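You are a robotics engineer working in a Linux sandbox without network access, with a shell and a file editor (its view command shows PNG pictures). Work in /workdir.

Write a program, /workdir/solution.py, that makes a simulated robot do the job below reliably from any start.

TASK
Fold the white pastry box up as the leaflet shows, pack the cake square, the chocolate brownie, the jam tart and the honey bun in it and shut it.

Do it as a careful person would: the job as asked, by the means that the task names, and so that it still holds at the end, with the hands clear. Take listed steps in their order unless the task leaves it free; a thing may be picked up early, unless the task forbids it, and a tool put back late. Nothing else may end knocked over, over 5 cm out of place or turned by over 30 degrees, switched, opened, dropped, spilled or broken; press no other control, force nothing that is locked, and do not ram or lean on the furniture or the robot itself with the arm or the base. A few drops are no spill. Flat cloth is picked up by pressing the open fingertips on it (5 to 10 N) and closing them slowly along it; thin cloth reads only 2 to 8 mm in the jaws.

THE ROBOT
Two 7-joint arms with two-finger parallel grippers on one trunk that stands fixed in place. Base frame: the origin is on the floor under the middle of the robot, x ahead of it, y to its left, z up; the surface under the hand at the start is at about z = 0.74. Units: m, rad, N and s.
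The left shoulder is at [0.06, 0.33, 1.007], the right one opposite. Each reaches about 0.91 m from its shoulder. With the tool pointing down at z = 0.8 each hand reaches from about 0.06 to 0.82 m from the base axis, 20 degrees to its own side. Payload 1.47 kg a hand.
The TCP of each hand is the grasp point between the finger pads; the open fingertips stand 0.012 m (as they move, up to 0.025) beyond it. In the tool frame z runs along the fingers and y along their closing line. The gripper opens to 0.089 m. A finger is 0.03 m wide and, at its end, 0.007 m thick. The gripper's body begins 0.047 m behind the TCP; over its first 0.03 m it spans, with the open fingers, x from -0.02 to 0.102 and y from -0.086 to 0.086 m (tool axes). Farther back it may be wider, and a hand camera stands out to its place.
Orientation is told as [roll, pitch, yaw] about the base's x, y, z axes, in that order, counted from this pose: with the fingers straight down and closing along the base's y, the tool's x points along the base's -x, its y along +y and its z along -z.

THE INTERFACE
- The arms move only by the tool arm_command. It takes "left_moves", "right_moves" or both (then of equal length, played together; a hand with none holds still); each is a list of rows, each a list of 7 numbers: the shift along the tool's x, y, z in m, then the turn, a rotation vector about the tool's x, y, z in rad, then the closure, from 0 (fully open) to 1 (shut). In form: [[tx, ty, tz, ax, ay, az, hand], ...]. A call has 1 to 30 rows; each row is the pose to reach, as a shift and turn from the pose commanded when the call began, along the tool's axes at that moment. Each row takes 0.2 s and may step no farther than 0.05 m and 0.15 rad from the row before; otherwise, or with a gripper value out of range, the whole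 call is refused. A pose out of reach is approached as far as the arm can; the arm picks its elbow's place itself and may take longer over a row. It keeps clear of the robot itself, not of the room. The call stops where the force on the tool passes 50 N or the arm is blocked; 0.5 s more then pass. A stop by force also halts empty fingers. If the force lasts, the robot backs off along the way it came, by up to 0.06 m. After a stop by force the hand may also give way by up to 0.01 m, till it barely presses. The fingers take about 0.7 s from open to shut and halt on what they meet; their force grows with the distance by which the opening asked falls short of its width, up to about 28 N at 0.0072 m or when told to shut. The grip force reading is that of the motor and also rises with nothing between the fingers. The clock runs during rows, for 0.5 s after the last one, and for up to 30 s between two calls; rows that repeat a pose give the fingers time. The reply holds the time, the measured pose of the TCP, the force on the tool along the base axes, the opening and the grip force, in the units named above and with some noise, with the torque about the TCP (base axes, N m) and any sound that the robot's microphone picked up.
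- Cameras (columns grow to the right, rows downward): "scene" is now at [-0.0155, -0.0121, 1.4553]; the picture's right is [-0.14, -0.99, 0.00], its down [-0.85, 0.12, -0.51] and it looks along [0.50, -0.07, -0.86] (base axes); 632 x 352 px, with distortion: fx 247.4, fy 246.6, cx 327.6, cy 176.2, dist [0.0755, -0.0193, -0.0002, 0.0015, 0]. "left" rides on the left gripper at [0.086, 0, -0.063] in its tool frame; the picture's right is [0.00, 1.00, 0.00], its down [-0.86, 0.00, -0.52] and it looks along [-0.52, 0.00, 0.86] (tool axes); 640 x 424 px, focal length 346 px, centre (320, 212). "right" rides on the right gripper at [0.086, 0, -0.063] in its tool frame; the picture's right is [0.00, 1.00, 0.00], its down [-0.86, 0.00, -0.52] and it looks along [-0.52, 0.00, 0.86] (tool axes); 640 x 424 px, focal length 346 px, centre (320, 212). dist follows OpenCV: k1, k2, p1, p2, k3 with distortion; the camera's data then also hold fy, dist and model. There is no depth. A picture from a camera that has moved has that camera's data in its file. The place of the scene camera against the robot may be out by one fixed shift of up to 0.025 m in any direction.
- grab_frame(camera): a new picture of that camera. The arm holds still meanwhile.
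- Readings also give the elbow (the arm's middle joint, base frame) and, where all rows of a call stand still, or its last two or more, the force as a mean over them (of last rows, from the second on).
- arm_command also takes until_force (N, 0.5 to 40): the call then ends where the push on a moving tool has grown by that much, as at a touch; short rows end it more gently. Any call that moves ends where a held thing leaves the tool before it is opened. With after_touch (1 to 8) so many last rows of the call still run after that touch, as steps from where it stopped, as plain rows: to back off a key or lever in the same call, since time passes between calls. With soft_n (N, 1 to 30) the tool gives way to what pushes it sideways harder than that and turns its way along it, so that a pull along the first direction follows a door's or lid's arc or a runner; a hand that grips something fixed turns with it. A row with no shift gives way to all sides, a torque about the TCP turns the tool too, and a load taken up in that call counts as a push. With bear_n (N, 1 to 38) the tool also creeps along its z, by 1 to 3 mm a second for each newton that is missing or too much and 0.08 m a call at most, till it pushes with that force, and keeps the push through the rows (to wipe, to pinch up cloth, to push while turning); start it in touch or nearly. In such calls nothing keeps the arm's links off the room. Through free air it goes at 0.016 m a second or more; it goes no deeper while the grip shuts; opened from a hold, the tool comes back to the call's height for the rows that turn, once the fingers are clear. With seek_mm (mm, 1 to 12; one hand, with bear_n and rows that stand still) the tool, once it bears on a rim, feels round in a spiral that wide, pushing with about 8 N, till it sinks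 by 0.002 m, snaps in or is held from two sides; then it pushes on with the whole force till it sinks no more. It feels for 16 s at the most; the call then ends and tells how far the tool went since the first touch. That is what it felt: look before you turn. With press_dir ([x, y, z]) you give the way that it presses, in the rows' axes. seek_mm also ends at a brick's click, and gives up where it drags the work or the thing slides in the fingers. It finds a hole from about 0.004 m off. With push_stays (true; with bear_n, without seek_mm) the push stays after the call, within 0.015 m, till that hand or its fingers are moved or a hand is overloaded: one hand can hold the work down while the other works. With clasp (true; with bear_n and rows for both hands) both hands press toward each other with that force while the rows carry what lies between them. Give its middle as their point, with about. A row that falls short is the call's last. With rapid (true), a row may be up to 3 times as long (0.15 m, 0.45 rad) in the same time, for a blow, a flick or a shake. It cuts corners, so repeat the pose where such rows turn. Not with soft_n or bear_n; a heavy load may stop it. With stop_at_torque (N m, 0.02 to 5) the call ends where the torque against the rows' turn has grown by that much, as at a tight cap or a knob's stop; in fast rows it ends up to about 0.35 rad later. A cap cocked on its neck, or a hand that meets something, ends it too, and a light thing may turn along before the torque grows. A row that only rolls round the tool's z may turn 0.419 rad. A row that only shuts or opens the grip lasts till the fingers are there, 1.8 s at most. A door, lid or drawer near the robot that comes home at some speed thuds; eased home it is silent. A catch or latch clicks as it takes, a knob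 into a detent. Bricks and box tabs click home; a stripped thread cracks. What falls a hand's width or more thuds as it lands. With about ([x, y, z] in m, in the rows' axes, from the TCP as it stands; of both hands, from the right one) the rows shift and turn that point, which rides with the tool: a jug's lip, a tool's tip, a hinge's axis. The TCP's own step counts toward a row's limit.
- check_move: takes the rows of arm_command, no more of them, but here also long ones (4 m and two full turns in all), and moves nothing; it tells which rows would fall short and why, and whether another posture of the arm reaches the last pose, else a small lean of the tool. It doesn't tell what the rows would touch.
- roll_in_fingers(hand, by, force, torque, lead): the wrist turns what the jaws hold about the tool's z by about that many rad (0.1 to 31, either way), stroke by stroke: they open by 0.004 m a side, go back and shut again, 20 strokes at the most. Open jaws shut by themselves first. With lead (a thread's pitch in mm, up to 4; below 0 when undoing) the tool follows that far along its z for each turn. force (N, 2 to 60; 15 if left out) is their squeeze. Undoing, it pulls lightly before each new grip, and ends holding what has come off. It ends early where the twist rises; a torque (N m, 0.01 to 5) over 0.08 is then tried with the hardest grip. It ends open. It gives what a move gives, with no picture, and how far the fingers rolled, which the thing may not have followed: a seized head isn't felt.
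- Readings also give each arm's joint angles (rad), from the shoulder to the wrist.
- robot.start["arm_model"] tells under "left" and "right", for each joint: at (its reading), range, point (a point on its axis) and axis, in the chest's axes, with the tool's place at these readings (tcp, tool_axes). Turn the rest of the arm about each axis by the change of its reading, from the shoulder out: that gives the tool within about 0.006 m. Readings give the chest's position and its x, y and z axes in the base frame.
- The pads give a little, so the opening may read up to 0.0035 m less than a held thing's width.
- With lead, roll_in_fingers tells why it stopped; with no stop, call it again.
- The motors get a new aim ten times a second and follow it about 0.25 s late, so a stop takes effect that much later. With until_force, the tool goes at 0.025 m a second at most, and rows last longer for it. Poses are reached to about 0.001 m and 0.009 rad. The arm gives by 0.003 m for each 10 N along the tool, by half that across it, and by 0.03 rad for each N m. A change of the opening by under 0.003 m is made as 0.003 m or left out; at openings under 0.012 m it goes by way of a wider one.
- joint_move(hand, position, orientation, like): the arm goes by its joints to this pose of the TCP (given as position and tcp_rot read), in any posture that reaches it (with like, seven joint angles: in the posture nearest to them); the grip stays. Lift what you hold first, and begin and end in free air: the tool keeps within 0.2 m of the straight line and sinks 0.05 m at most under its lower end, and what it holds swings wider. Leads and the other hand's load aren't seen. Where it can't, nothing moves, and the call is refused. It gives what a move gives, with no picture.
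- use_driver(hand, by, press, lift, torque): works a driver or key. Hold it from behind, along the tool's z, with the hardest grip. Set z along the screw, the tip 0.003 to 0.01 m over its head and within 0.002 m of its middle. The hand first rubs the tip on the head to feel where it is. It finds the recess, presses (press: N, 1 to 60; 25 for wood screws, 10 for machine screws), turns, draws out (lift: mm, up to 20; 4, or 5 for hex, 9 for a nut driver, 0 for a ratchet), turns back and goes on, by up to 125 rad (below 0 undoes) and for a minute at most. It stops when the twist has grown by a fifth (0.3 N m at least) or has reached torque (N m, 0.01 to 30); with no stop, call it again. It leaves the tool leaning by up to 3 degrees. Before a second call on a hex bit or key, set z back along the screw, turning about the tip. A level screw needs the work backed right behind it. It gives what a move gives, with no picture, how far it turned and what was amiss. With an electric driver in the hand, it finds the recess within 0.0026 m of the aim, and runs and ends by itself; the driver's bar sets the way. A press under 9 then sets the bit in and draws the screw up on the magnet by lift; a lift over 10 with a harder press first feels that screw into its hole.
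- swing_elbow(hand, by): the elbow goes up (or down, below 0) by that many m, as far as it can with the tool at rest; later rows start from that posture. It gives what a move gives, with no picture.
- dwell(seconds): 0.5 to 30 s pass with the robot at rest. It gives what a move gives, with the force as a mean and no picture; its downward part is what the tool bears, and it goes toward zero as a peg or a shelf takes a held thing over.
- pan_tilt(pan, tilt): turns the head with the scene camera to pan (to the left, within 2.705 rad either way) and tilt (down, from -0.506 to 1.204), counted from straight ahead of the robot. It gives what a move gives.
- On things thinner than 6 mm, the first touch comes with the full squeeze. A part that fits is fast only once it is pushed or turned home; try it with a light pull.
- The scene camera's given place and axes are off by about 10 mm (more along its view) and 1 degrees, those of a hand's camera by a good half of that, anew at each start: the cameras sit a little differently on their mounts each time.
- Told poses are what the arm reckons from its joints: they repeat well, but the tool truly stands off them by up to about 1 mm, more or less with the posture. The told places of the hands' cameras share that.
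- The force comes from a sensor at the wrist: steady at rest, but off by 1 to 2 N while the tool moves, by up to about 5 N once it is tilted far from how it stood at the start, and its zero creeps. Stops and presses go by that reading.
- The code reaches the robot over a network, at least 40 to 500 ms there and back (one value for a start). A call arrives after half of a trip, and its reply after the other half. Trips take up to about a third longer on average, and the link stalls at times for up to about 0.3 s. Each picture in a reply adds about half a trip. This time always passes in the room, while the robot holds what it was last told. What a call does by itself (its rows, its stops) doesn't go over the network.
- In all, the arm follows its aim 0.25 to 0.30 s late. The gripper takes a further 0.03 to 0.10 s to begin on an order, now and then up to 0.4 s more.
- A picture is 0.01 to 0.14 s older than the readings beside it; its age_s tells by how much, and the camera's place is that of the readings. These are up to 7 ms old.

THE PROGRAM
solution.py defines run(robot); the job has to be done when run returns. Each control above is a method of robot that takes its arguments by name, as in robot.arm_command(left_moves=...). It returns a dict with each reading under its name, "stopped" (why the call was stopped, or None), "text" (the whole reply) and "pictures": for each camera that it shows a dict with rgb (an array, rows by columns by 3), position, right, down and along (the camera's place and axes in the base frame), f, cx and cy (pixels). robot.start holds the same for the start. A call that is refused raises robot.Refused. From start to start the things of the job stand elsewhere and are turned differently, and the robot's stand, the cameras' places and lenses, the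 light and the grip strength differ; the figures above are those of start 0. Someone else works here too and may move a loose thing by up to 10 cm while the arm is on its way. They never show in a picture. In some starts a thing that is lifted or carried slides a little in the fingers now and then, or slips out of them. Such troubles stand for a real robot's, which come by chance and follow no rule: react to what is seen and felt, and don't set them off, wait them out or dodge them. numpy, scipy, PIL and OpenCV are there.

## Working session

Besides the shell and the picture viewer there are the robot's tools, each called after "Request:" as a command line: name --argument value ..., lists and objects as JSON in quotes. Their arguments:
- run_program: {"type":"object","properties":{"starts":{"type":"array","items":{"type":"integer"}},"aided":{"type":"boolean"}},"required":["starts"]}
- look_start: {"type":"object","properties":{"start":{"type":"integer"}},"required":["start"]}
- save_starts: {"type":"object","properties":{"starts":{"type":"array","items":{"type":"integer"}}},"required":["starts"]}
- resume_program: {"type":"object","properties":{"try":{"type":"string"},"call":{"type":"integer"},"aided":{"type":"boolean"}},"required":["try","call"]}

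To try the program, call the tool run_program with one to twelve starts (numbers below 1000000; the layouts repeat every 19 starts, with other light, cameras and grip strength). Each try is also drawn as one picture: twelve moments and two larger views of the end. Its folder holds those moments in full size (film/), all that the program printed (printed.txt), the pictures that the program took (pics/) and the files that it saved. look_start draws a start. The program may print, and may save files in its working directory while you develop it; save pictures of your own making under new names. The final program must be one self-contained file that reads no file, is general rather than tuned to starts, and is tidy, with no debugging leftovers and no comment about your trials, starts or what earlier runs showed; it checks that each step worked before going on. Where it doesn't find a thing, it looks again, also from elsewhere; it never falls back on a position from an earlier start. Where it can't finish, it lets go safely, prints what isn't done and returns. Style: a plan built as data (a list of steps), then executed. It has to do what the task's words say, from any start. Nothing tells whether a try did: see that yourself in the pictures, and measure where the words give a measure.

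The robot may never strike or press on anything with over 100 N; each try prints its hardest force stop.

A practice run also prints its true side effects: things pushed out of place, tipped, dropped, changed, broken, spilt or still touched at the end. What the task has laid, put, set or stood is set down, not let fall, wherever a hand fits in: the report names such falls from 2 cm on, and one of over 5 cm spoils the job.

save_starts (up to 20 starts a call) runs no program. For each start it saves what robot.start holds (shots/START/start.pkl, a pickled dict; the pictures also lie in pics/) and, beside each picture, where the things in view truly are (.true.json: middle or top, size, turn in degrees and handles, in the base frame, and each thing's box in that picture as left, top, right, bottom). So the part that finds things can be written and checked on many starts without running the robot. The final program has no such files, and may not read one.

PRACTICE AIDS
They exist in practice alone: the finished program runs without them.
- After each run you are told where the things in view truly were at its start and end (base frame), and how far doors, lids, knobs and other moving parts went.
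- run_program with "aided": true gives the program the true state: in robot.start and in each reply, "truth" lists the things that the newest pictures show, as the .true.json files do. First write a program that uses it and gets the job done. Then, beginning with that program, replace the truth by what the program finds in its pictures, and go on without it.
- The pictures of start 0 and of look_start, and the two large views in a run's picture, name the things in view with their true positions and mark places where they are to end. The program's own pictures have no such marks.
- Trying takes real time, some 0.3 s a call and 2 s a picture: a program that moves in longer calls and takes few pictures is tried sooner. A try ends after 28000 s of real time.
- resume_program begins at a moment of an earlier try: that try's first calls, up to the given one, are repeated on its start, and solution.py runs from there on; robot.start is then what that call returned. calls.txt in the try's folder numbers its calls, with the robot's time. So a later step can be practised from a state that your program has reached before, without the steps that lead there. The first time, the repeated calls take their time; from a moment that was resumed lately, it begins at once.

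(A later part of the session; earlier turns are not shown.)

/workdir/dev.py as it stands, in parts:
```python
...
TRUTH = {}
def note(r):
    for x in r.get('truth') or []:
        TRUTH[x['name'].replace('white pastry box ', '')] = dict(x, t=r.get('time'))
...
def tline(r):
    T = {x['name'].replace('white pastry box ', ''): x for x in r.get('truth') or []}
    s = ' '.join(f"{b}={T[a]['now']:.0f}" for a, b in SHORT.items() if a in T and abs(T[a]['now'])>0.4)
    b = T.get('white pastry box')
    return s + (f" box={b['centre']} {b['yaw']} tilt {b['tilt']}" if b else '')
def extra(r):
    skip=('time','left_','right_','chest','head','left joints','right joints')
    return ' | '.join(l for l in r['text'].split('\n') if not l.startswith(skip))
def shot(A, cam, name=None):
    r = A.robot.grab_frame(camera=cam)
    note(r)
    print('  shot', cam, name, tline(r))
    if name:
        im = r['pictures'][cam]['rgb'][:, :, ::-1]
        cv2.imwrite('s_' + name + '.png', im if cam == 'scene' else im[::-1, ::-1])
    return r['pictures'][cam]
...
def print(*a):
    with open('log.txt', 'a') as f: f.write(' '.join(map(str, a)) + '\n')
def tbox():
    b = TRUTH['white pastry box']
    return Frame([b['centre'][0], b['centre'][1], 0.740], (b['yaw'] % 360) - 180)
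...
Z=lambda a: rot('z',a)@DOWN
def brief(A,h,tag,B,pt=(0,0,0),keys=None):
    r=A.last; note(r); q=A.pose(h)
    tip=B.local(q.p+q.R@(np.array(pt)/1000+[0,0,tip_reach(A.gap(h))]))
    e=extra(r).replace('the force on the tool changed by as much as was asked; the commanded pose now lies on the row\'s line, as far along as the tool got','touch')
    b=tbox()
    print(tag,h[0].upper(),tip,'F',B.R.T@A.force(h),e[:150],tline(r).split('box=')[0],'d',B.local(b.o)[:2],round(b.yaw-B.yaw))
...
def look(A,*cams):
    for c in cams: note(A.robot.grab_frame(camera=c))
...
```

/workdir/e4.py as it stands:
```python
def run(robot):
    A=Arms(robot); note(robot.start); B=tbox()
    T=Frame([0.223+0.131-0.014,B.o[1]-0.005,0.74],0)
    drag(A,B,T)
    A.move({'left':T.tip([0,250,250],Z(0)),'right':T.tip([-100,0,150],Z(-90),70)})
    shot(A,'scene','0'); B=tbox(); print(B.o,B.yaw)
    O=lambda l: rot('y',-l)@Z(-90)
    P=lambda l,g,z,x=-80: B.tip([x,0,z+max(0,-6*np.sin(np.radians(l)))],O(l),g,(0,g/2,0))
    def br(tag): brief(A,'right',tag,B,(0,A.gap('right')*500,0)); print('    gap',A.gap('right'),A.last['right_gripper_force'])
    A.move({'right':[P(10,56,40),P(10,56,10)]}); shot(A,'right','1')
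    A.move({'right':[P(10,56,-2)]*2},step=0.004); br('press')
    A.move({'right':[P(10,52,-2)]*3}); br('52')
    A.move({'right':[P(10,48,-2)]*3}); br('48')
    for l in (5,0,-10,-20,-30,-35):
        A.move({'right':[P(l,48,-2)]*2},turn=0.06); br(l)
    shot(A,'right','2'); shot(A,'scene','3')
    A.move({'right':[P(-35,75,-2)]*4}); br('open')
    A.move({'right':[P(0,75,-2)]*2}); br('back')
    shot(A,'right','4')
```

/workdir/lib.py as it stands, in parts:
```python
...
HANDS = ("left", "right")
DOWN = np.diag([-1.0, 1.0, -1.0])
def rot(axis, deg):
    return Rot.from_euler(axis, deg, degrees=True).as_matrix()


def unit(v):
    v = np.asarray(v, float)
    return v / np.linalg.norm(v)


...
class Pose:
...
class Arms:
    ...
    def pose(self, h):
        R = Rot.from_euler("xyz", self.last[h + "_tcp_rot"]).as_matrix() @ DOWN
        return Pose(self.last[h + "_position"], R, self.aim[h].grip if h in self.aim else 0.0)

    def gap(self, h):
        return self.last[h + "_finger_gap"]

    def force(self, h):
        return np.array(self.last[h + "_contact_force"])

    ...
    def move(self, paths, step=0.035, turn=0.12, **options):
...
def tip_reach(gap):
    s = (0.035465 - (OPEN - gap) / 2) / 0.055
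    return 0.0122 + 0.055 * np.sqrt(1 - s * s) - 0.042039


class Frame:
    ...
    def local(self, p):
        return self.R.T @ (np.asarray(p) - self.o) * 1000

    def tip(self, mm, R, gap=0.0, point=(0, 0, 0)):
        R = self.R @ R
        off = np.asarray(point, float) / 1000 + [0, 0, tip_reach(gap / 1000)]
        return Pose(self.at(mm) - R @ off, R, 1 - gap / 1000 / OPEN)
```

Request:
run_program --starts '[17]' --aided true

```text
start 17: the program ran to its end; ended at 35 s after 22 calls; force stops 0; side effects: bake box is still touched; picture: runs/018_start17/film.png
truly, at the start (base frame, m): white pastry box middle [0.383, -0.165, 0.741], turned -176.0 degrees; cake square middle [0.535, 0.1, 0.752], turned 143.0 degrees; white pastry box inside top [0.383, -0.167, 0.743], turned -176.0 degrees; chocolate brownie middle [0.423, 0.258, 0.751], turned 101.0 degrees; jam tart middle [0.279, 0.058, 0.75], turned 169.0 degrees; honey bun middle [0.369, 0.143, 0.752], turned 29.0 degrees; box leaflet middle [0.647, -0.187, 0.873], turned -85.0 degrees; white pastry box back wall middle [0.39, -0.276, 0.741], turned to -0.0 degrees (shut 90.0, open 0.0); white pastry box left back ear middle [0.496, -0.269, 0.741], turned to 0.0 degrees (shut 90.0, open 0.0); white pastry box left side middle [0.489, -0.158, 0.741], turned to 0.0 degrees (shut 90.0, open 0.0); white pastry box right back ear middle [0.285, -0.282, 0.741], turned to 0.0 degrees (shut 90.0, open 0.0); white pastry box lid middle [0.397, -0.382, 0.741], turned to 0.0 degrees (shut 90.0, open 0.0); white pastry box left lid wing middle [0.493, -0.379, 0.741], turned to 0.0 degrees (shut 90.0, open 0.0); white pastry box right side middle [0.277, -0.172, 0.741], turned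 to 0.0 degrees (shut 90.0, open 0.0); white pastry box front wall middle [0.376, -0.054, 0.741], turned to -0.0 degrees (shut 90.0, open 0.0); white pastry box left front ear middle [0.482, -0.046, 0.741], turned to -0.0 degrees (shut 90.0, open 0.0)
truly, at the end (base frame, m): white pastry box middle [0.345, -0.169, 0.741], turned -179.0 degrees; cake square middle [0.535, 0.1, 0.752], turned 143.0 degrees; white pastry box inside top [0.345, -0.171, 0.743], turned -179.0 degrees; chocolate brownie middle [0.423, 0.258, 0.751], turned 101.0 degrees; jam tart middle [0.279, 0.058, 0.75], turned 169.0 degrees; honey bun middle [0.369, 0.143, 0.752], turned 29.0 degrees; white pastry box right side middle [0.239, -0.171, 0.742], turned to 0.0 degrees (shut 90.0, open 0.0); white pastry box right back ear middle [0.241, -0.282, 0.742], turned to 0.0 degrees (shut 90.0, open 0.0); white pastry box right front ear middle [0.237, -0.059, 0.742], turned to 0.0 degrees (shut 90.0, open 0.0); white pastry box front wall middle [0.343, -0.058, 0.742], turned to 0.0 degrees (shut 90.0, open 0.0); white pastry box wall top middle [0.343, -0.03, 0.742], turned to 0.0 degrees (shut 90.0, open 0.0); white pastry box inner wall middle [0.342, -0.003, 0.742], turned to 0.0 degrees (shut 90.0, open 0.0); white pastry box left side middle [0.451, -0.167, 0.742], turned to 0.0 degrees (shut 90.0, open 0.0); white pastry box right lid wing middle [0.253, -0.391, 0.742], turned to 0.0 degrees (shut 90.0, open 0.0); white pastry box lid middle [0.349, -0.386, 0.741], turned to -0.0 degrees (shut 90.0, open 0.0); white pastry box left back ear middle [0.453, -0.278, 0.742], turned to 0.0 degrees (shut 90.0, open 0.0)
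truly, parts that move: white pastry box back wall turns from 90 (shut) to 0 (open) degrees: -0 at the start, -0 to -0 on the way, 0 at the end; white pastry box left back ear turns from 90 (shut) to 0 (open) degrees: 0 at the start, 0 to 0 on the way, 0 at the end; white pastry box left side turns from 90 (shut) to 0 (open) degrees: 0 at the start, 0 to 0 on the way, 0 at the end; white pastry box right back ear turns from 90 (shut) to 0 (open) degrees: 0 at the start, 0 to 0 on the way, 0 at the end; white pastry box lid turns from 90 (shut) to 0 (open) degrees: 0 at the start, 0 to 0 on the way, -0 at the end; white pastry box left lid wing turns from 90 (shut) to 0 (open) degrees: 0 at the start, 0 to 0 on the way, 0 at the end; white pastry box right side turns from 90 (shut) to 0 (open) degrees: 0 at the start, 0 to 0 on the way, 0 at the end; white pastry box front wall turns from 90 (shut) to 0 (open) degrees: -0 at the start, -0 to -0 on the way, 0 at the end
```

```bash
cd /workdir && cat runs/018*/log.txt; CROP=250,90,260 ./mont 18 3 0.8
```

```text
dragpress L [-0.1 59.5  3.1] F [-1.   2.1  6.6]    d [0. 0.] 0
dragpress R [  -0.4 -220.     3. ] F [-2.8 -0.7  8.7]    d [0. 0.] 0
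dragged L [ 2.7 59.7  3.3] F [2.1 2.4 8.6]    d [9. 0.] 1
dragged R [   3.2 -220.6    2.9] F [ 3.8 -0.6  8.3]    d [9. 0.] 1
  shot scene 0  box=[0.349, -0.17, 0.742] -179.0 tilt 0
[ 0.3 -0.2  0.7] 1.0
  shot right 1  box=[0.349, -0.17, 0.742] -179.0 tilt 0
press R [-77.1   1.1   3.3] F [-0.3 -2.2 13.7]    d [ 2. -0.] -1
    gap 0.0584 3.9
52 R [-79.1   1.1   3.7] F [-1.  -1.5  5.1] stopped in row 3 (right hand): the held thing left the tool; the commanded pose is now the measured one   d [ 2. -0.] -1
    gap 0.0502 0.7
48 R [-76.3   1.4   3.5] F [-1.1 -2.1 16.2]    d [1. 1.] -1
    gap 0.0502 4.2
5 R [-75.6   1.3   2.8] F [ 2.2 -3.4 12.1]    d [1. 1.] -1
    gap 0.0495 2.3
0 R [-75.    1.4   2.2] F [ 3.3 -2.9 11.1]    d [1. 1.] -1
    gap 0.0492 2.1
-10 R [-76.1   1.5   1.9] F [-0.4 -0.1  2.6] stopped in row 3 (right hand): the held thing left the tool; the commanded pose is now the measured one   d [1. 1.] -1
    gap 0.0475 0.0
-20 R [-77.4   1.4   1.2] F [1.9 0.8 4.3]    d [-1.  1.] 0
    gap 0.0479 0.8
-30 R [-79.7  -0.    1.4] F [0.8 0.4 2.5]    d [-3.   0.1] 0
    gap 0.0475 0.1
-35 R [-80.2   0.1   1.6] F [0.5 0.2 2.6]    d [-3.   0.1] 0
    gap 0.0475 0.0
  shot right 2  box=[0.346, -0.17, 0.741] -179.0 tilt 0
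  shot scene 3  box=[0.346, -0.17, 0.741] -179.0 tilt 0
open R [-79.   -0.    1.7] F [1.8 0.7 2.5]    d [-1.  0.] 0
    gap 0.0759 0.7
back R [-77.9   0.5  -0. ] F [ 1.4 -1.4  5. ]    d [-4.   1.1] 0
    gap 0.0772 1.8
  shot right 4  box=[0.345, -0.169, 0.741] -179.0 tilt 0
```

View /workdir/v/a.png

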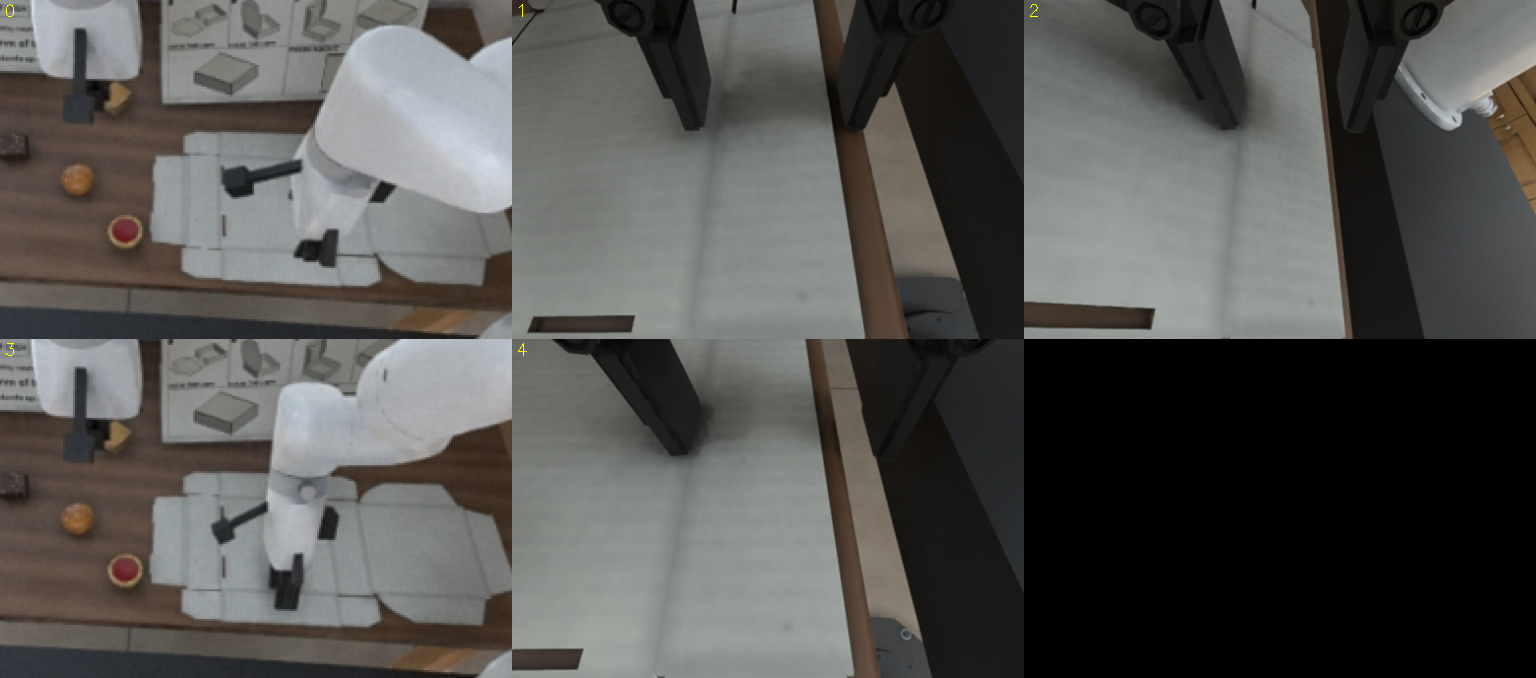

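```bash
cd /workdir && ls runs/018*/pics; cat runs/018*/pics/*right.json | head -c 600; cat > rect.py <<'E'
import cv2,numpy as np,json,sys
def load(f):
    p=json.load(open(f[:-4]+'.json')); p['rgb']=cv2.imread(f)[:,:,::-1]; return p
def project(p,P):
    R=np.array([p['right'],p['down'],p['along']]); c=(P-np.array(p['position']))@R.T
    uv,_=cv2.projectPoints(c.reshape(-1,3),np.zeros(3),np.zeros(3),np.array([[p['f'],0,p['cx']],[0,p.get('fy',p['f']),p['cy']],[0,0,1.]]),np.array(p.get('dist',[0]*5),float))
    return uv.reshape(P.shape[:-1]+(2,)).astype(np.float32)
def rect(p,x0,x1,y0,y1,res,z=0.74,grid=0.02):
    xs=np.arange(x1,x0,-res); ys=np.arange(y1,y0,-res)
    X,Y=np.meshgrid(xs,ys,indexing='ij'); uv=project(p,np.stack([X,Y,0*X+z],-1))
    im=cv2.remap(p['rgb'][:,:,::-1].copy(),uv[...,0],uv[...,1],cv2.INTER_CUBIC)
    im=np.clip((im/255.)**0.6*255,0,255).astype(np.uint8)
    for x in np.arange(np.ceil(x0/grid)*grid,x1,grid):
        r=int(round((x1-x)/res)); cv2.line(im,(0,r),(25,r),(0,255,255)); cv2.putText(im,f'{x:.2f}',(26,r+4),0,0.4,(0,255,255))
    return im
if __name__=='__main__':
    cv2.imwrite('v/a.png',rect(load(sys.argv[1]),*map(float,sys.argv[2:])))
E
python3 rect.py $(ls runs/018*/pics/*right.png | sed -n 2p) 0.16 0.32 -0.3 -0.1 0.0005
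```

```text
000_left.json
000_left.png
000_right.json
000_right.png
000_scene.json
000_scene.png
008_scene.json
008_scene.png
010_right.json
010_right.png
022_right.json
022_right.png
024_scene.json
024_scene.png
027_right.json
027_right.png
{"position": [0.3495, -0.2241, 1.0909], "right": [-0.0033, 1.0, -0.0002], "down": [0.8552, 0.003, 0.5182], "along": [0.5182, 0.0015, -0.8552], "f": 346.5, "cx": 320.0, "cy": 212.0, "age_s": 0.018}{"position": [0.2253, -0.0853, 0.8291], "right": [0.9851, 0.0179, 0.1709], "down": [-0.0732, -0.8564, 0.5113], "along": [0.1556, -0.5162, -0.8422], "f": 346.5, "cx": 320.0, "cy": 212.0, "age_s": 0.041}{"position": [0.2974, -0.084, 0.8255], "right": [0.8194, 0.0158, -0.5729], "down": [0.3125, -0.8503, 0.4235], "along": [-0.4804, -0.5261, -0.7017], "f": 346.5, "cx": 320.0, "cy": 212.0, "age_s": 0.024}{"
```

View /workdir/v/a.png

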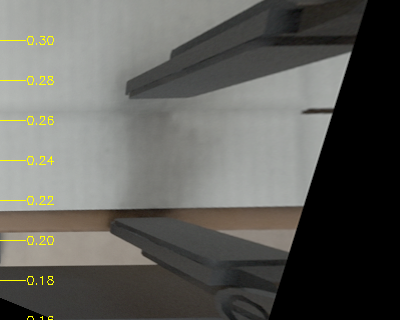

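```bash
cd /workdir && python3 - <<'E'
from rect import *
import glob
for f in sorted(glob.glob('runs/018*/pics/*right.png'))[1:]:
    p=load(f); xs=np.arange(0.25,0.13,-0.0005)
    prof=[]
    for y in np.arange(-0.135,-0.12,0.002):
        uv=project(p,np.stack([xs,0*xs+y,0*xs+0.74],-1)[None])
        prof.append(cv2.remap(p['rgb'].copy(),uv[...,0],uv[...,1],cv2.INTER_LINEAR)[0].astype(float))
    prof=np.mean(prof,0); g=np.linalg.norm(np.diff(prof,axis=0),axis=1)
    pk=[i for i in range(1,len(g)-1) if g[i]>4 and g[i]>=g[i-1] and g[i]>g[i+1]]
    print(f[-13:],p['position'],[(round(xs[i],4),prof[min(i+4,len(xs)-1)].astype(int).tolist()) for i in pk])
E
```

```text
010_right.png [0.2253, -0.0853, 0.8291] [(np.float64(0.2155), [52, 39, 30]), (np.float64(0.2135), [65, 49, 36]), (np.float64(0.2045), [118, 109, 98]), (np.float64(0.1875), [22, 21, 18]), (np.float64(0.1605), [8, 9, 9]), (np.float64(0.159), [0, 0, 0]), (np.float64(0.158), [0, 0, 0])]
022_right.png [0.2974, -0.084, 0.8255] [(np.float64(0.2085), [80, 64, 52]), (np.float64(0.204), [19, 18, 16]), (np.float64(0.156), [54, 55, 56])]
027_right.png [0.2317, -0.0849, 0.8196] [(np.float64(0.2115), [65, 50, 38]), (np.float64(0.2095), [77, 58, 43]), (np.float64(0.206), [126, 116, 104]), (np.float64(0.205), [125, 115, 103]), (np.float64(0.192), [22, 20, 18]), (np.float64(0.1605), [40, 42, 44]), (np.float64(0.153), [31, 32, 34]), (np.float64(0.152), [25, 27, 28]), (np.float64(0.151), [18, 19, 20]), (np.float64(0.15), [11, 12, 13]), (np.float64(0.149), [5, 5, 5]), (np.float64(0.1475), [0, 0, 0]), (np.float64(0.1465), [0, 0, 0])]
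```

```bash
cd /workdir
sed -i 's/T=Frame(\[0.223+0.131-0.014/T=Frame([0.205+0.131-0.026/' e4.py && ./mk e4.py
```

```text
(no output)
```

Request:
run_program --starts '[17]' --aided true

```text
start 17: the program ran to its end; ended at 36 s after 22 calls; force stops 0; side effects: bake box is still touched; bake box right side is still touched; picture: runs/019_start17/film.png
truly, at the start (base frame, m): white pastry box middle [0.383, -0.165, 0.741], turned -176.0 degrees; cake square middle [0.535, 0.1, 0.752], turned 143.0 degrees; white pastry box inside top [0.383, -0.167, 0.743], turned -176.0 degrees; chocolate brownie middle [0.423, 0.258, 0.751], turned 101.0 degrees; jam tart middle [0.279, 0.058, 0.75], turned 169.0 degrees; honey bun middle [0.369, 0.143, 0.752], turned 29.0 degrees; box leaflet middle [0.647, -0.187, 0.873], turned -85.0 degrees; white pastry box back wall middle [0.39, -0.276, 0.741], turned to -0.0 degrees (shut 90.0, open 0.0); white pastry box left back ear middle [0.496, -0.269, 0.741], turned to 0.0 degrees (shut 90.0, open 0.0); white pastry box left side middle [0.489, -0.158, 0.741], turned to 0.0 degrees (shut 90.0, open 0.0); white pastry box right back ear middle [0.285, -0.282, 0.741], turned to 0.0 degrees (shut 90.0, open 0.0); white pastry box lid middle [0.397, -0.382, 0.741], turned to 0.0 degrees (shut 90.0, open 0.0); white pastry box left lid wing middle [0.493, -0.379, 0.741], turned to 0.0 degrees (shut 90.0, open 0.0); white pastry box right side middle [0.277, -0.172, 0.741], turned to 0.0 degrees (shut 90.0, open 0.0); white pastry box front wall middle [0.376, -0.054, 0.741], turned to -0.0 degrees (shut 90.0, open 0.0); white pastry box left front ear middle [0.482, -0.046, 0.741], turned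 to -0.0 degrees (shut 90.0, open 0.0)
truly, at the end (base frame, m): white pastry box middle [0.323, -0.17, 0.741], turned -179.0 degrees; cake square middle [0.535, 0.1, 0.752], turned 143.0 degrees; white pastry box inside top [0.323, -0.171, 0.743], turned -179.0 degrees; chocolate brownie middle [0.423, 0.258, 0.751], turned 101.0 degrees; jam tart middle [0.279, 0.058, 0.75], turned 169.0 degrees; honey bun middle [0.369, 0.143, 0.752], turned 29.0 degrees; white pastry box right side middle [0.218, -0.171, 0.746], turned to 9.5 degrees (shut 90.0, open 0.0); white pastry box right back ear middle [0.219, -0.282, 0.746], turned to 0.0 degrees (shut 90.0, open 0.0); white pastry box right front ear middle [0.216, -0.059, 0.746], turned to 0.0 degrees (shut 90.0, open 0.0); white pastry box back wall middle [0.325, -0.281, 0.741], turned to 0.0 degrees (shut 90.0, open 0.0); white pastry box front wall middle [0.322, -0.058, 0.742], turned to 0.0 degrees (shut 90.0, open 0.0); white pastry box wall top middle [0.321, -0.03, 0.742], turned to 0.0 degrees (shut 90.0, open 0.0); white pastry box inner wall middle [0.321, -0.003, 0.742], turned to -0.0 degrees (shut 90.0, open 0.0); white pastry box right lid wing middle [0.23, -0.391, 0.742], turned to 0.1 degrees (shut 90.0, open 0.0); white pastry box left side middle [0.43, -0.168, 0.742], turned to 0.0 degrees (shut 90.0, open 0.0); white pastry box lid middle [0.326, -0.387, 0.741], turned to -0.0 degrees (shut 90.0, open 0.0)
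truly, parts that move: white pastry box back wall turns from 90 (shut) to 0 (open) degrees: -0 at the start, -0 to -0 on the way, 0 at the end; white pastry box left back ear turns from 90 (shut) to 0 (open) degrees: 0 at the start, 0 to 0 on the way, 0 at the end; white pastry box left side turns from 90 (shut) to 0 (open) degrees: 0 at the start, 0 to 0 on the way, 0 at the end; white pastry box right back ear turns from 90 (shut) to 0 (open) degrees: 0 at the start, 0 to 0 on the way, 0 at the end; white pastry box lid turns from 90 (shut) to 0 (open) degrees: 0 at the start, 0 to 0 on the way, -0 at the end; white pastry box left lid wing turns from 90 (shut) to 0 (open) degrees: 0 at the start, 0 to 0 on the way, 0 at the end; white pastry box right side turns from 90 (shut) to 0 (open) degrees: 0 at the start, 0 to 29.5 on the way, 9.5 at the end; white pastry box front wall turns from 90 (shut) to 0 (open) degrees: -0 at the start, -0 to -0 on the way, 0 at the end
```

```bash
cd /workdir && cat runs/019*/log.txt; CROP=250,90,260 ./mont 19 3 0.6 1 2 4
```

```text
dragpress L [-0.4 60.1  3.1] F [-1.5  2.5  6.6]    d [0. 0.] 0
dragpress R [  -0.5 -220.     2.9] F [-2.9 -0.5  8.9]    d [0. 0.] 0
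dragged L [ 1.7 59.5  3.3] F [1.7 1.2 7.3]    d [13. -1.] 1
dragged R [   2.2 -220.7    2.8] F [ 2.9 -0.6  6.6]    d [13. -1.] 1
  shot scene 0  box=[0.322, -0.171, 0.742] -179.0 tilt 0
[ 0.3 -0.2  0.7] 1.0
  shot right 1  box=[0.322, -0.171, 0.742] -179.0 tilt 0
press R [-76.7  -0.    1.8] F [ 1.3 -4.2 10.8]    d [0. 0.] 0
    gap 0.0578 4.0
52 R [-77.    0.5   1.9] F [ 1.2 -4.2 11.2]    d [0. 1.] 0
    gap 0.0535 3.4
48 R [-79.7   0.5   2.2] F [-4.7 -2.8 16.7]  Rs=1  d [0. 1.] 0
    gap 0.0488 8.5
5 R [-78.3   0.8   2.3] F [-1.9 -4.6 12.8]  Rs=6  d [0. 1.] 0
    gap 0.0502 7.0
0 R [-78.4   0.8   2.1] F [-1.6 -1.3 11.2]  Rs=11  d [1. 1.] 0
    gap 0.0502 6.2
-10 R [-78.5   0.7   2.5] F [-2.2 -0.1  9.8]  Rs=22  d [1. 1.] 0
    gap 0.0495 6.8
-20 R [-78.1   0.3   2.5] F [-0.9 -1.8  8. ]  Rs=30  d [2. 1.] 0
    gap 0.0492 4.9
-30 R [-80.   -0.1   1.7] F [0.2 0.4 2.2] stopped in row 4 (right hand): the held thing left the tool; the commanded pose is now the measured one Rs=10  d [2. 1.] 0
    gap 0.0472 0.1
-35 R [-80.2  -0.1   2.4] F [1.3 0.4 2.7]  Rs=10  d [2. 1.] 0
    gap 0.0472 0.1
  shot right 2 Rs=10 box=[0.324, -0.17, 0.741] -179.0 tilt 0
  shot scene 3 Rs=10 box=[0.324, -0.17, 0.741] -179.0 tilt 0
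open R [-79.1   0.3   2.2] F [1.3 1.2 2.3]  Rs=10  d [3.  0.9] 0
    gap 0.0756 0.5
back R [-77.1   0.3   0.1] F [ 2.  -1.   5.3] right hand out of reach, approached as far as the arm can: row 6 (row 6: the arm would meet the robot's body; short by 0.003 m and 0.07 rad) Rs=10  d [1. 1.] 0
    gap 0.0769 2.1
  shot right 4 Rs=10 box=[0.323, -0.17, 0.741] -179.0 tilt 0
```

View /workdir/v/a.png

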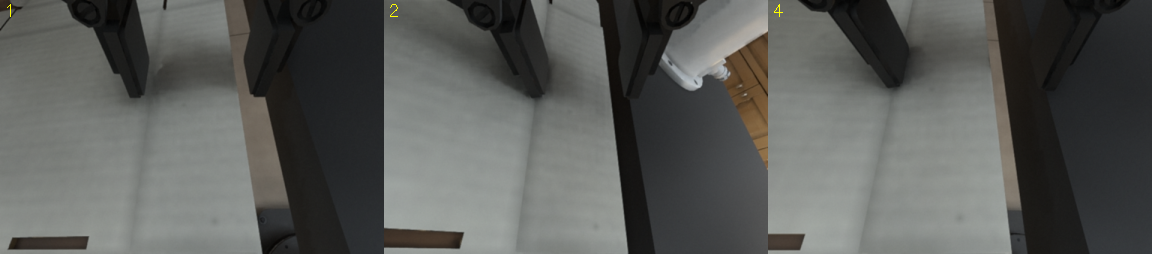

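```bash
cd /workdir
tail -12 runs/019*/calls.txt | cut -c1-150
cat > e5.py <<'E'
def run(robot):
    A=Arms(robot); note(robot.start); look(A,'right'); B=tbox()
    O=lambda l: rot('y',-l)@Z(-90)
    P=lambda l,g,z,x=-80: B.tip([x,0,z+max(0,-6*np.sin(np.radians(l)))],O(l),g,(0,g/2,0))
    def br(tag): brief(A,'right',(tag,A.gap('right'),A.last['right_gripper_force']),B,(0,A.gap('right')*500,0))
    A.move({'right':[P(-35,75,15),P(10,60,15)]}); br('up'); print(A.last['right_joint angles'])
    A.move({'right':[P(10,60,-3)]*2},step=0.004); br('press')
    for l,g in [(10,48),(0,48),(-10,45),(-10,40),(-10,30),(-10,20),(-10,10),(-10,0),(-20,0)]:
        A.move({'right':[P(l,g,-3)]*3},turn=0.06); br((l,g))
    shot(A,'right','2')
    A.move({'right':[P(-20,50,1,-60)]*4}); br('open')
    for l in (-30,-40):
        A.move({'right':[P(-20,0,1)]*4}); br('shut')
        A.move({'right':[P(l,0,1)]*2}); br(l)
        A.move({'right':[P(-20,0,1)]*2}); br(-20)
        A.move({'right':[P(-15,40,1,-62)]*4}); br('open')
    robot.dwell(seconds=10); shot(A,'right','4')
E
./mk e5.py
```

```text
11 22.3 s arm_command
12 23.7 s arm_command
13 25.1 s arm_command
14 26.6 s arm_command
15 28.2 s arm_command
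16 30.1 s arm_command
17 31.5 s arm_command
18 31.7 s grab_frame
19 32.0 s grab_frame
20 33.8 s arm_command
21 35.7 s arm_command
22 36.0 s grab_frame
```

Request:
resume_program --try "019_start17" --call 20 --aided true

```text
start 17: the program ran to its end; ended at 78 s after 24 calls; force stops 0; side effects: bake box right side is still touched; picture: runs/020_start17/film.png
truly, at the start (base frame, m): white pastry box middle [0.383, -0.165, 0.741], turned -176.0 degrees; cake square middle [0.535, 0.1, 0.752], turned 143.0 degrees; white pastry box inside top [0.383, -0.167, 0.743], turned -176.0 degrees; chocolate brownie middle [0.423, 0.258, 0.751], turned 101.0 degrees; jam tart middle [0.279, 0.058, 0.75], turned 169.0 degrees; honey bun middle [0.369, 0.143, 0.752], turned 29.0 degrees; box leaflet middle [0.647, -0.187, 0.873], turned -85.0 degrees; white pastry box back wall middle [0.39, -0.276, 0.741], turned to -0.0 degrees (shut 90.0, open 0.0); white pastry box left back ear middle [0.496, -0.269, 0.741], turned to 0.0 degrees (shut 90.0, open 0.0); white pastry box left side middle [0.489, -0.158, 0.741], turned to 0.0 degrees (shut 90.0, open 0.0); white pastry box right back ear middle [0.285, -0.282, 0.741], turned to 0.0 degrees (shut 90.0, open 0.0); white pastry box lid middle [0.397, -0.382, 0.741], turned to 0.0 degrees (shut 90.0, open 0.0); white pastry box left lid wing middle [0.493, -0.379, 0.741], turned to 0.0 degrees (shut 90.0, open 0.0); white pastry box right side middle [0.277, -0.172, 0.741], turned to 0.0 degrees (shut 90.0, open 0.0); white pastry box front wall middle [0.376, -0.054, 0.741], turned to -0.0 degrees (shut 90.0, open 0.0); white pastry box left front ear middle [0.482, -0.046, 0.741], turned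 to -0.0 degrees (shut 90.0, open 0.0)
truly, at the end (base frame, m): white pastry box middle [0.363, -0.18, 0.747], turned 174.0 degrees; cake square middle [0.535, 0.1, 0.752], turned 143.0 degrees; chocolate brownie middle [0.423, 0.258, 0.751], turned 101.0 degrees; jam tart middle [0.279, 0.058, 0.75], turned 169.0 degrees; honey bun middle [0.369, 0.143, 0.752], turned 29.0 degrees; white pastry box right side middle [0.258, -0.169, 0.743], turned to 8.5 degrees (shut 90.0, open 0.0); white pastry box right back ear middle [0.247, -0.28, 0.743], turned to 0.3 degrees (shut 90.0, open 0.0); white pastry box right front ear middle [0.27, -0.058, 0.743], turned to 0.0 degrees (shut 90.0, open 0.0); white pastry box back wall middle [0.352, -0.291, 0.748], turned to 0.8 degrees (shut 90.0, open 0.0); white pastry box front wall middle [0.375, -0.07, 0.748], turned to 1.1 degrees (shut 90.0, open 0.0); white pastry box wall top middle [0.378, -0.042, 0.748], turned to -0.0 degrees (shut 90.0, open 0.0); white pastry box inner wall middle [0.381, -0.015, 0.749], turned to -0.0 degrees (shut 90.0, open 0.0); white pastry box right lid wing middle [0.245, -0.39, 0.744], turned to 0.9 degrees (shut 90.0, open 0.0); white pastry box left side middle [0.469, -0.191, 0.755], turned to 0.1 degrees (shut 90.0, open 0.0); white pastry box lid middle [0.341, -0.396, 0.75], turned to 0.6 degrees (shut 90.0, open 0.0); white pastry box left front ear middle [0.48, -0.08, 0.755], turned to 0.0 degrees (shut 90.0, open 0.0)
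truly, parts that move: white pastry box back wall turns from 90 (shut) to 0 (open) degrees: -0 at the start, -0 to 2.5 on the way, 0.8 at the end; white pastry box left back ear turns from 90 (shut) to 0 (open) degrees: 0 at the start, 0 to 0 on the way, 0 at the end; white pastry box left side turns from 90 (shut) to 0 (open) degrees: 0 at the start, 0 to 0.1 on the way, 0.1 at the end; white pastry box right back ear turns from 90 (shut) to 0 (open) degrees: 0 at the start, 0 to 0.3 on the way, 0.3 at the end; white pastry box lid turns from 90 (shut) to 0 (open) degrees: 0 at the start, 0 to 0.6 on the way, 0.6 at the end; white pastry box left lid wing turns from 90 (shut) to 0 (open) degrees: 0 at the start, 0 to 0 on the way, 0 at the end; white pastry box right side turns from 90 (shut) to 0 (open) degrees: 0 at the start, 0 to 42.5 on the way, 8.5 at the end; white pastry box front wall turns from 90 (shut) to 0 (open) degrees: -0 at the start, -0 to 1.6 on the way, 1.1 at the end
```

```bash
cd /workdir && cat runs/020*/log.txt
```

```text
('up', 0.0604, 0.0) R [-80.3  -0.1  13.9] F [ 0.1 -0.1 -0.1]  Rs=10  d [-1.  0.] 0
[1.581, -0.714, -1.077, 3.114, -1.304, 0.737, 0.147]
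('press', 0.0634, 5.0) R [-75.    0.7   1.6] F [ 2.5 -3.9 12.1]  Rs=10  d [-1.  1.] 0
((10, 48), 0.0512, 9.7) R [-77.5   1.4   1.9] F [-3.3 -4.9 17.9]  Rs=11  d [-2.  1.] -1
((0, 48), 0.0508, 9.6) R [-77.7   1.6   1.2] F [-2.8 -2.4 15.2]  Rs=22  d [-2.  1.] -1
((-10, 45), 0.0472, 9.4) R [-78.6   1.7   1.7] F [-4.1 -1.9 15.8]  Rs=33  d [0. 1.] -1
((-10, 40), 0.0436, 12.1) R [-78.6   1.8   3.1] F [-6.9  0.3 19.7]  Rs=34  d [3.  1.9] 0
((-10, 30), 0.0413, 22.7) R [-74.4   2.4   4.2] F [-7.2  0.1 22.5]  Rs=35  d [9.  1.8] 0
((-10, 20), 0.0409, 21.6) R [-69.5   2.8   4.3] F [-8.3 -0.2 26.1]  Rs=35  d [14.1  2.8] 0
((-10, 10), 0.0409, 22.2) R [-63.9   2.5   4.1] F [-7.1  0.4 27.2]  Rs=35  d [20.   2.7] 0
((-10, 0), 0.0409, 21.6) R [-59.6   2.5   4.2] F [-9.9 -1.5 35.3]  Rs=35  d [24.   2.6] 0
((-20, 0), 0.0459, 22.3) R [-55.5   2.8   1.6] F [-4.8 -2.5 34.6]  Rs=42  d [24.   2.6] 0
  shot right 2 Rs=42 box=[0.349, -0.167, 0.741] -179.0 tilt 0
('open', 0.0488, 0.0) R [-61.    0.4   2.8] F [-0.1  0.3  2. ]  Rs=19  d [24.   1.6] 0
('shut', 0.0, 20.0) R [-81.4   0.1   3.7] F [-2.   0.5  6.7]  Rs=8 fw=1 bw=2 Rw=1  d [16.   2.7] 1
(-30, 0.0, 19.9) R [-80.8   0.1   4.8] F [-0.7 -0.1  6.4]  Rs=8 fw=1 bw=2 Rw=1  d [16.   2.7] 1
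(-20, 0.0, 19.0) R [-80.7   0.2   4.2] F [ 0.2 -0.1  5.3]  Rs=8 fw=1 bw=2 Rw=1  d [17.   2.7] 1
('open', 0.0409, 0.1) R [-61.8   0.5   1.7] F [0.6 0.5 3.2]  Rs=10 fw=1 Rw=1  d [29.   1.5] 0
('shut', 0.0, 15.1) R [-81.7   0.4   3.6] F [-1.4  0.1  5.8]  Rs=9 fw=2 bw=2 Rw=1  d [24.  -1.4] -1
(-40, 0.0, 15.8) R [-80.7   0.2   5.5] F [ 0.6 -0.4  4.8]  Rs=9 fw=2 bw=2 Rw=1  d [25.  -1.4] -1
(-20, 0.0, 15.1) R [-80.7   0.5   3.9] F [0.3 0.6 5.2]  Rs=8 fw=2 bw=2 Rw=1  d [25.  -1.4] -2
('open', 0.0403, 0.0) R [-62.2   0.6   1.9] F [0.3 1.8 2.7]  Rs=8 fw=1 bw=1 lid=1 Rw=1  d [ 37.8 -10.7] -7
  shot right 4 Rs=8 fw=1 bw=1 lid=1 Rw=1 box=[0.363, -0.18, 0.747] 174.0 tilt 4
```

```bash
cd /workdir
python3 - <<'E'
import pickle,numpy as np
np.set_printoptions(precision=3,suppress=True)
st=pickle.load(open('shots/17/start.pkl','rb'))
for h in ('left','right'):
    m=st['arm_model'][h]; print(h,m.keys())
    for j in m['joints']: print(j)
    print(m['tcp'],m['tool_axes'])
print([k for k in st if k not in('text','pictures')])
print(st['right_elbow'],st['right_joint angles'])
E
grep -n "" runs/019*/printed.txt | head -5; ls runs/019*/film
```

```text
left dict_keys(['at', 'range', 'point', 'axis', 'slides', 'tcp', 'tool_axes'])
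00_0s.png
01_5s.png
02_5s.png
03_11s.png
04_15s.png
05_21s.png
06_21s.png
07_27s.png
08_32s.png
09_32s.png
10_32s.png
11_36s.pngTraceback (most recent call last):
  File "<stdin>", line 6, in <module>
KeyError: 'joints'
```

View /workdir/runs/019_start17/film.png

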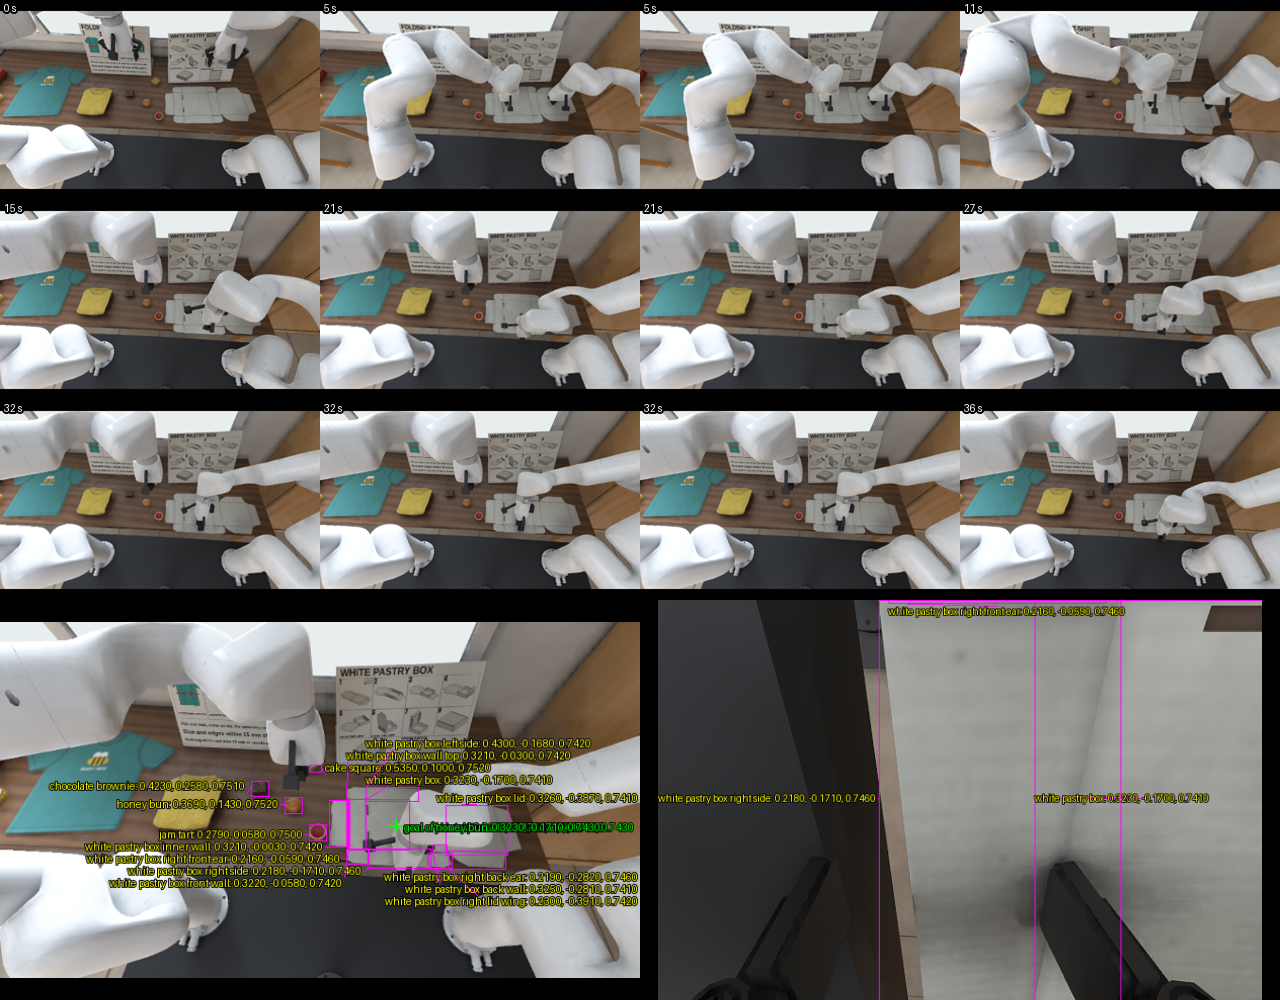

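```bash
cd /workdir && python3 - <<'E'
import pickle,numpy as np
np.set_printoptions(precision=3,suppress=True)
st=pickle.load(open('shots/17/start.pkl','rb'))
for h in ('right',):
    m=st['arm_model'][h]
    for k in m: print(k,np.array(m[k]).tolist())
print(st['right_elbow'],st['right_joint angles'],st['right_position'])
E
cat > kin.py <<'E'
import pickle,numpy as np
from lib import *
ST=pickle.load(open('/workdir/shots/17/start.pkl','rb'))
class Kin:
    def __init__(s,h,st=ST):
        m=st['arm_model'][h]; s.q0=np.array(m['at']); s.rng=np.array(m['range']); c=np.array([0,0,1.007])
        s.pt=np.array(m['point'])+c; s.ax=np.array([unit(a) for a in m['axis']]); s.tcp=np.array(m['tcp'])+c; s.R0=np.array(m['tool_axes']).T
        R=Rot.from_euler('xyz',st[h+'_tcp_rot']).as_matrix()@DOWN
        if np.abs(R-s.R0).max()>0.02: s.R0=s.R0.T
    def fk(s,q):
        R=np.eye(3); t=np.zeros(3); P=[];X=[]
        for i in range(7):
            p=R@s.pt[i]+t; a=R@s.ax[i]; P.append(p); X.append(a)
            r=Rot.from_rotvec(a*(q[i]-s.q0[i])).as_matrix(); R=r@R; t=r@(t-p)+p
        return R@s.tcp+t,R@s.R0,np.array(P),np.array(X)
    def ik(s,pose,q,n=60,margin=0.03):
        q=np.array(q,float)
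        for i in range(n):
            p,R,P,X=s.fk(q); e=np.r_[pose.p-p,0.3*Rot.from_matrix(pose.R@R.T).as_rotvec()]
            if np.linalg.norm(e)<2e-4: break
            J=np.vstack([np.cross(X,p-P).T,0.3*X.T]); free=np.ones(7,bool)
            for k in range(3):
                Jf=J*free; dq=Jf.T@np.linalg.solve(Jf@Jf.T+1e-4*np.eye(6),e)
                bad=((q+dq<s.rng[:,0]+margin)|(q+dq>s.rng[:,1]-margin))&free
                if not bad.any(): break
                free&=~bad
            dq*=min(1,0.3/max(np.abs(dq).max(),1e-9)); q=np.clip(q+dq,s.rng[:,0]+margin,s.rng[:,1]-margin)
        return q,np.linalg.norm(e)
if __name__=='__main__':
    np.set_printoptions(precision=3,suppress=True)
    K=Kin('right'); 
    for q in (K.q0,np.zeros(7),[1.581, -0.714, -1.077, 3.114, -1.304, 0.737, 0.147]):
        p,R,P,X=K.fk(q); print(p,R[:,2]); print(P.T)
E
python3 kin.py
```

```text
at [1.65859, -0.76603, -1.02346, 2.12441, -0.63652, 1.49854, -2.29982]
range [[-3.05433, 3.05433], [-2.02458, 2.05949], [-3.05433, 3.05433], [-0.05236, 3.15905], [-3.05433, 3.05433], [-1.65806, 3.10669], [-3.05433, 3.05433]]
point [[0.06, -0.33, 0.0], [0.06, -0.33, 0.0], [0.0778, -0.5323, 0.2112], [0.1208, -0.5088, 0.2301], [0.3854, -0.281, 0.2676], [0.3854, -0.281, 0.2676], [0.436, -0.2243, 0.1707]]
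axis [[0.0, 0.0, 1.0], [-0.9961, -0.0878, 0.0], [0.0608, -0.6906, 0.7207], [-0.5724, 0.5674, 0.592], [0.6636, 0.7446, -0.0721], [-0.7466, 0.6653, -0.0011], [0.0009, -0.0006, -1.0]]
slides [False, False, False, False, False, False, False]
tcp [0.4362, -0.2244, 0.0209]
tool_axes [[-1.0, -0.001, -0.0009], [-0.001, 1.0, -0.0006], [0.0009, -0.0006, -1.0]]
[0.1211, -0.5088, 1.2371] [1.658, -0.766, -1.023, 2.124, -0.637, 1.499, -2.3] [0.4362, -0.2244, 1.028]
[ 0.436 -0.224  1.028] [ 0.001 -0.001 -1.   ]
[[ 0.06   0.06   0.078  0.121  0.385  0.385  0.436]
 [-0.33  -0.33  -0.532 -0.509 -0.281 -0.281 -0.224]
 [ 1.007  1.007  1.218  1.237  1.275  1.275  1.178]]
[-0.041 -0.33   1.889] [0. 0. 1.]
[[ 0.06   0.06   0.06   0.113  0.035  0.035 -0.041]
 [-0.33  -0.33  -0.33  -0.33  -0.33  -0.33  -0.33 ]
 [ 1.007  1.007  1.3    1.3    1.643  1.643  1.739]]
[ 0.211 -0.172  0.769] [ 0.169  0.002 -0.986]
[[ 0.06   0.06   0.062  0.108  0.182  0.182  0.186]
 [-0.33  -0.33  -0.522 -0.503 -0.248 -0.248 -0.173]
 [ 1.007  1.007  1.228  1.245  1.015  1.015  0.917]]
```

```bash
cd /workdir
cat >> dev.py <<'E'
X,Y,UP=np.eye(3)
def sind(a): return np.sin(np.radians(a))
def cosd(a): return np.cos(np.radians(a))
def axes(along,camera):
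    z=unit(along); x=unit(camera-np.dot(camera,z)*z)
    return np.column_stack([x,np.cross(z,x),z])
def pose(B,tip,along,camera,gap=0,pad=None,ask=None):
    R=axes(along,camera)
    side=0 if pad is None else np.sign(R[:,1]@pad)
    q=B.tip(tip,R,gap,(0,side*gap/2,0))
    if ask is not None: q.grip=1-ask/88.9
    return q
def spin(A,h,q,z=None):
    """poses that turn the vertical tool to q's yaw through the wrist's free range, on the way to q"""
    s=1 if h=='left' else -1
    def yaw(R):
        x=R[:,0]; y=R[:,1]; v=np.array([-x[0]+y[1],-x[1]-y[0]])
        return (s*np.degrees(np.arctan2(v[1],v[0]))+45)%360-45
    a=A.aim[h]; y0,y1=yaw(a.R),yaw(q.R)
    if abs(y1-y0)<120: return [q]
    return [Pose(a.p+(q.p-a.p)*t,Z(s*(y0+(y1-y0)*t))) for t in (1/3,2/3)]+[q]
def br(A,h,tag,B):
    r=A.last; note(r); q=A.pose(h); b=tbox()
    tip=B.local(q.p+q.R[:,2]*tip_reach(A.gap(h)))
    e=extra(r).replace('the force on the tool changed by as much as was asked; the commanded pose now lies on the row\'s line, as far along as the tool got','touch').replace('; the commanded pose is now the measured one','')
    print(tag,h[0].upper(),tip,'F',B.R.T@A.force(h),'g%.0f/%.0fN'%(A.gap(h)*1000,r[h+'_gripper_force']),e[:170],tline(r).split('box=')[0],'d',B.local(b.o)[:2],round(b.yaw-B.yaw),'t%d'%TRUTH['white pastry box']['tilt'])
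def drag(A,B,T,z=-2):
    pts={'left':[0,60],'right':[0,-220]}; R={'left':Z(0),'right':Z(0)}
    A.move({h:[B.tip([*pts[h],150],R[h]),B.tip([*pts[h],12],R[h])] for h in HANDS},turn=0.145)
    n=3
    Fs=[Frame(B.o+(T.o-B.o)*t,B.yaw+(T.yaw-B.yaw)*t) for t in np.linspace(0,1,n+1)]
    A.move({h:[B.tip([*pts[h],4],R[h]),B.tip([*pts[h],z],R[h])]+[F.tip([*pts[h],z],R[h]) for F in Fs]+[T.tip([*pts[h],z],R[h]),T.tip([*pts[h],10],R[h]),T.tip([*pts[h],120],R[h])] for h in HANDS},step=0.03)
    for h in HANDS: br(A,h,'dragged',T)
E
cat > e6.py <<'E'
def run(robot):
    A=Arms(robot); note(robot.start); B=tbox(); h='left'
    T=Frame([0.205+0.131-0.022,B.o[1]-0.005,0.74],0)
    drag(A,B,T)
    o=-X; cam=Y
    def P(l,g,z,ask=None,d=80): return pose(B,o*d+[0,0,z+max(0,-6*sind(l))],-UP*cosd(l)-o*sind(l),cam,g,-o,ask)
    B=T
    A.move({'right':T.tip([100,-300,250],Z(0)),'left':spin(A,h,P(0,60,100))},turn=0.145)
    shot(A,'scene'); B=tbox()
    A.move({h:[P(15,60,30),P(15,60,8)]}); br(A,h,'over',B); print(A.last['left_joint angles'])
    A.move({h:[P(15,60,-4),P(15,60,-4),P(15,50,-4,46),P(15,50,-4,46)]},step=0.006); br(A,h,'nip',B)
    A.move({h:[P(0,49,-4,44),P(-20,48,-3,40),P(-45,48,-2,40)]}); br(A,h,'stroke',B)
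    shot(A,h,'1'); shot(A,'scene','2')
    A.move({h:[P(-25,48,0,42),P(-15,48,2,55),P(15,55,2)]}); br(A,h,'back',B)
    B=tbox()
    A.move({h:[P(15,40,-3),P(15,30,-3),P(15,20,-3),P(15,10,-3),P(15,3,-1,0),P(15,3,0,0)]}); br(A,h,'close',B)
    shot(A,h,'3')
    for l in (0,-15,-25,-35,-45):
        A.move({h:[P(l,3,3,0)]*2}); br(A,h,l,B)
        A.move({h:[P(l+20,3,5,0),P(l+20,3,5,20),P(l+20,3,5,20),P(l+20,3,5,20)]}); br(A,h,'open',B)
        A.move({h:[P(l+20,3,5,0)]*3})
    shot(A,h,'4')
E
./mk e6.py
```

```text
(no output)
```

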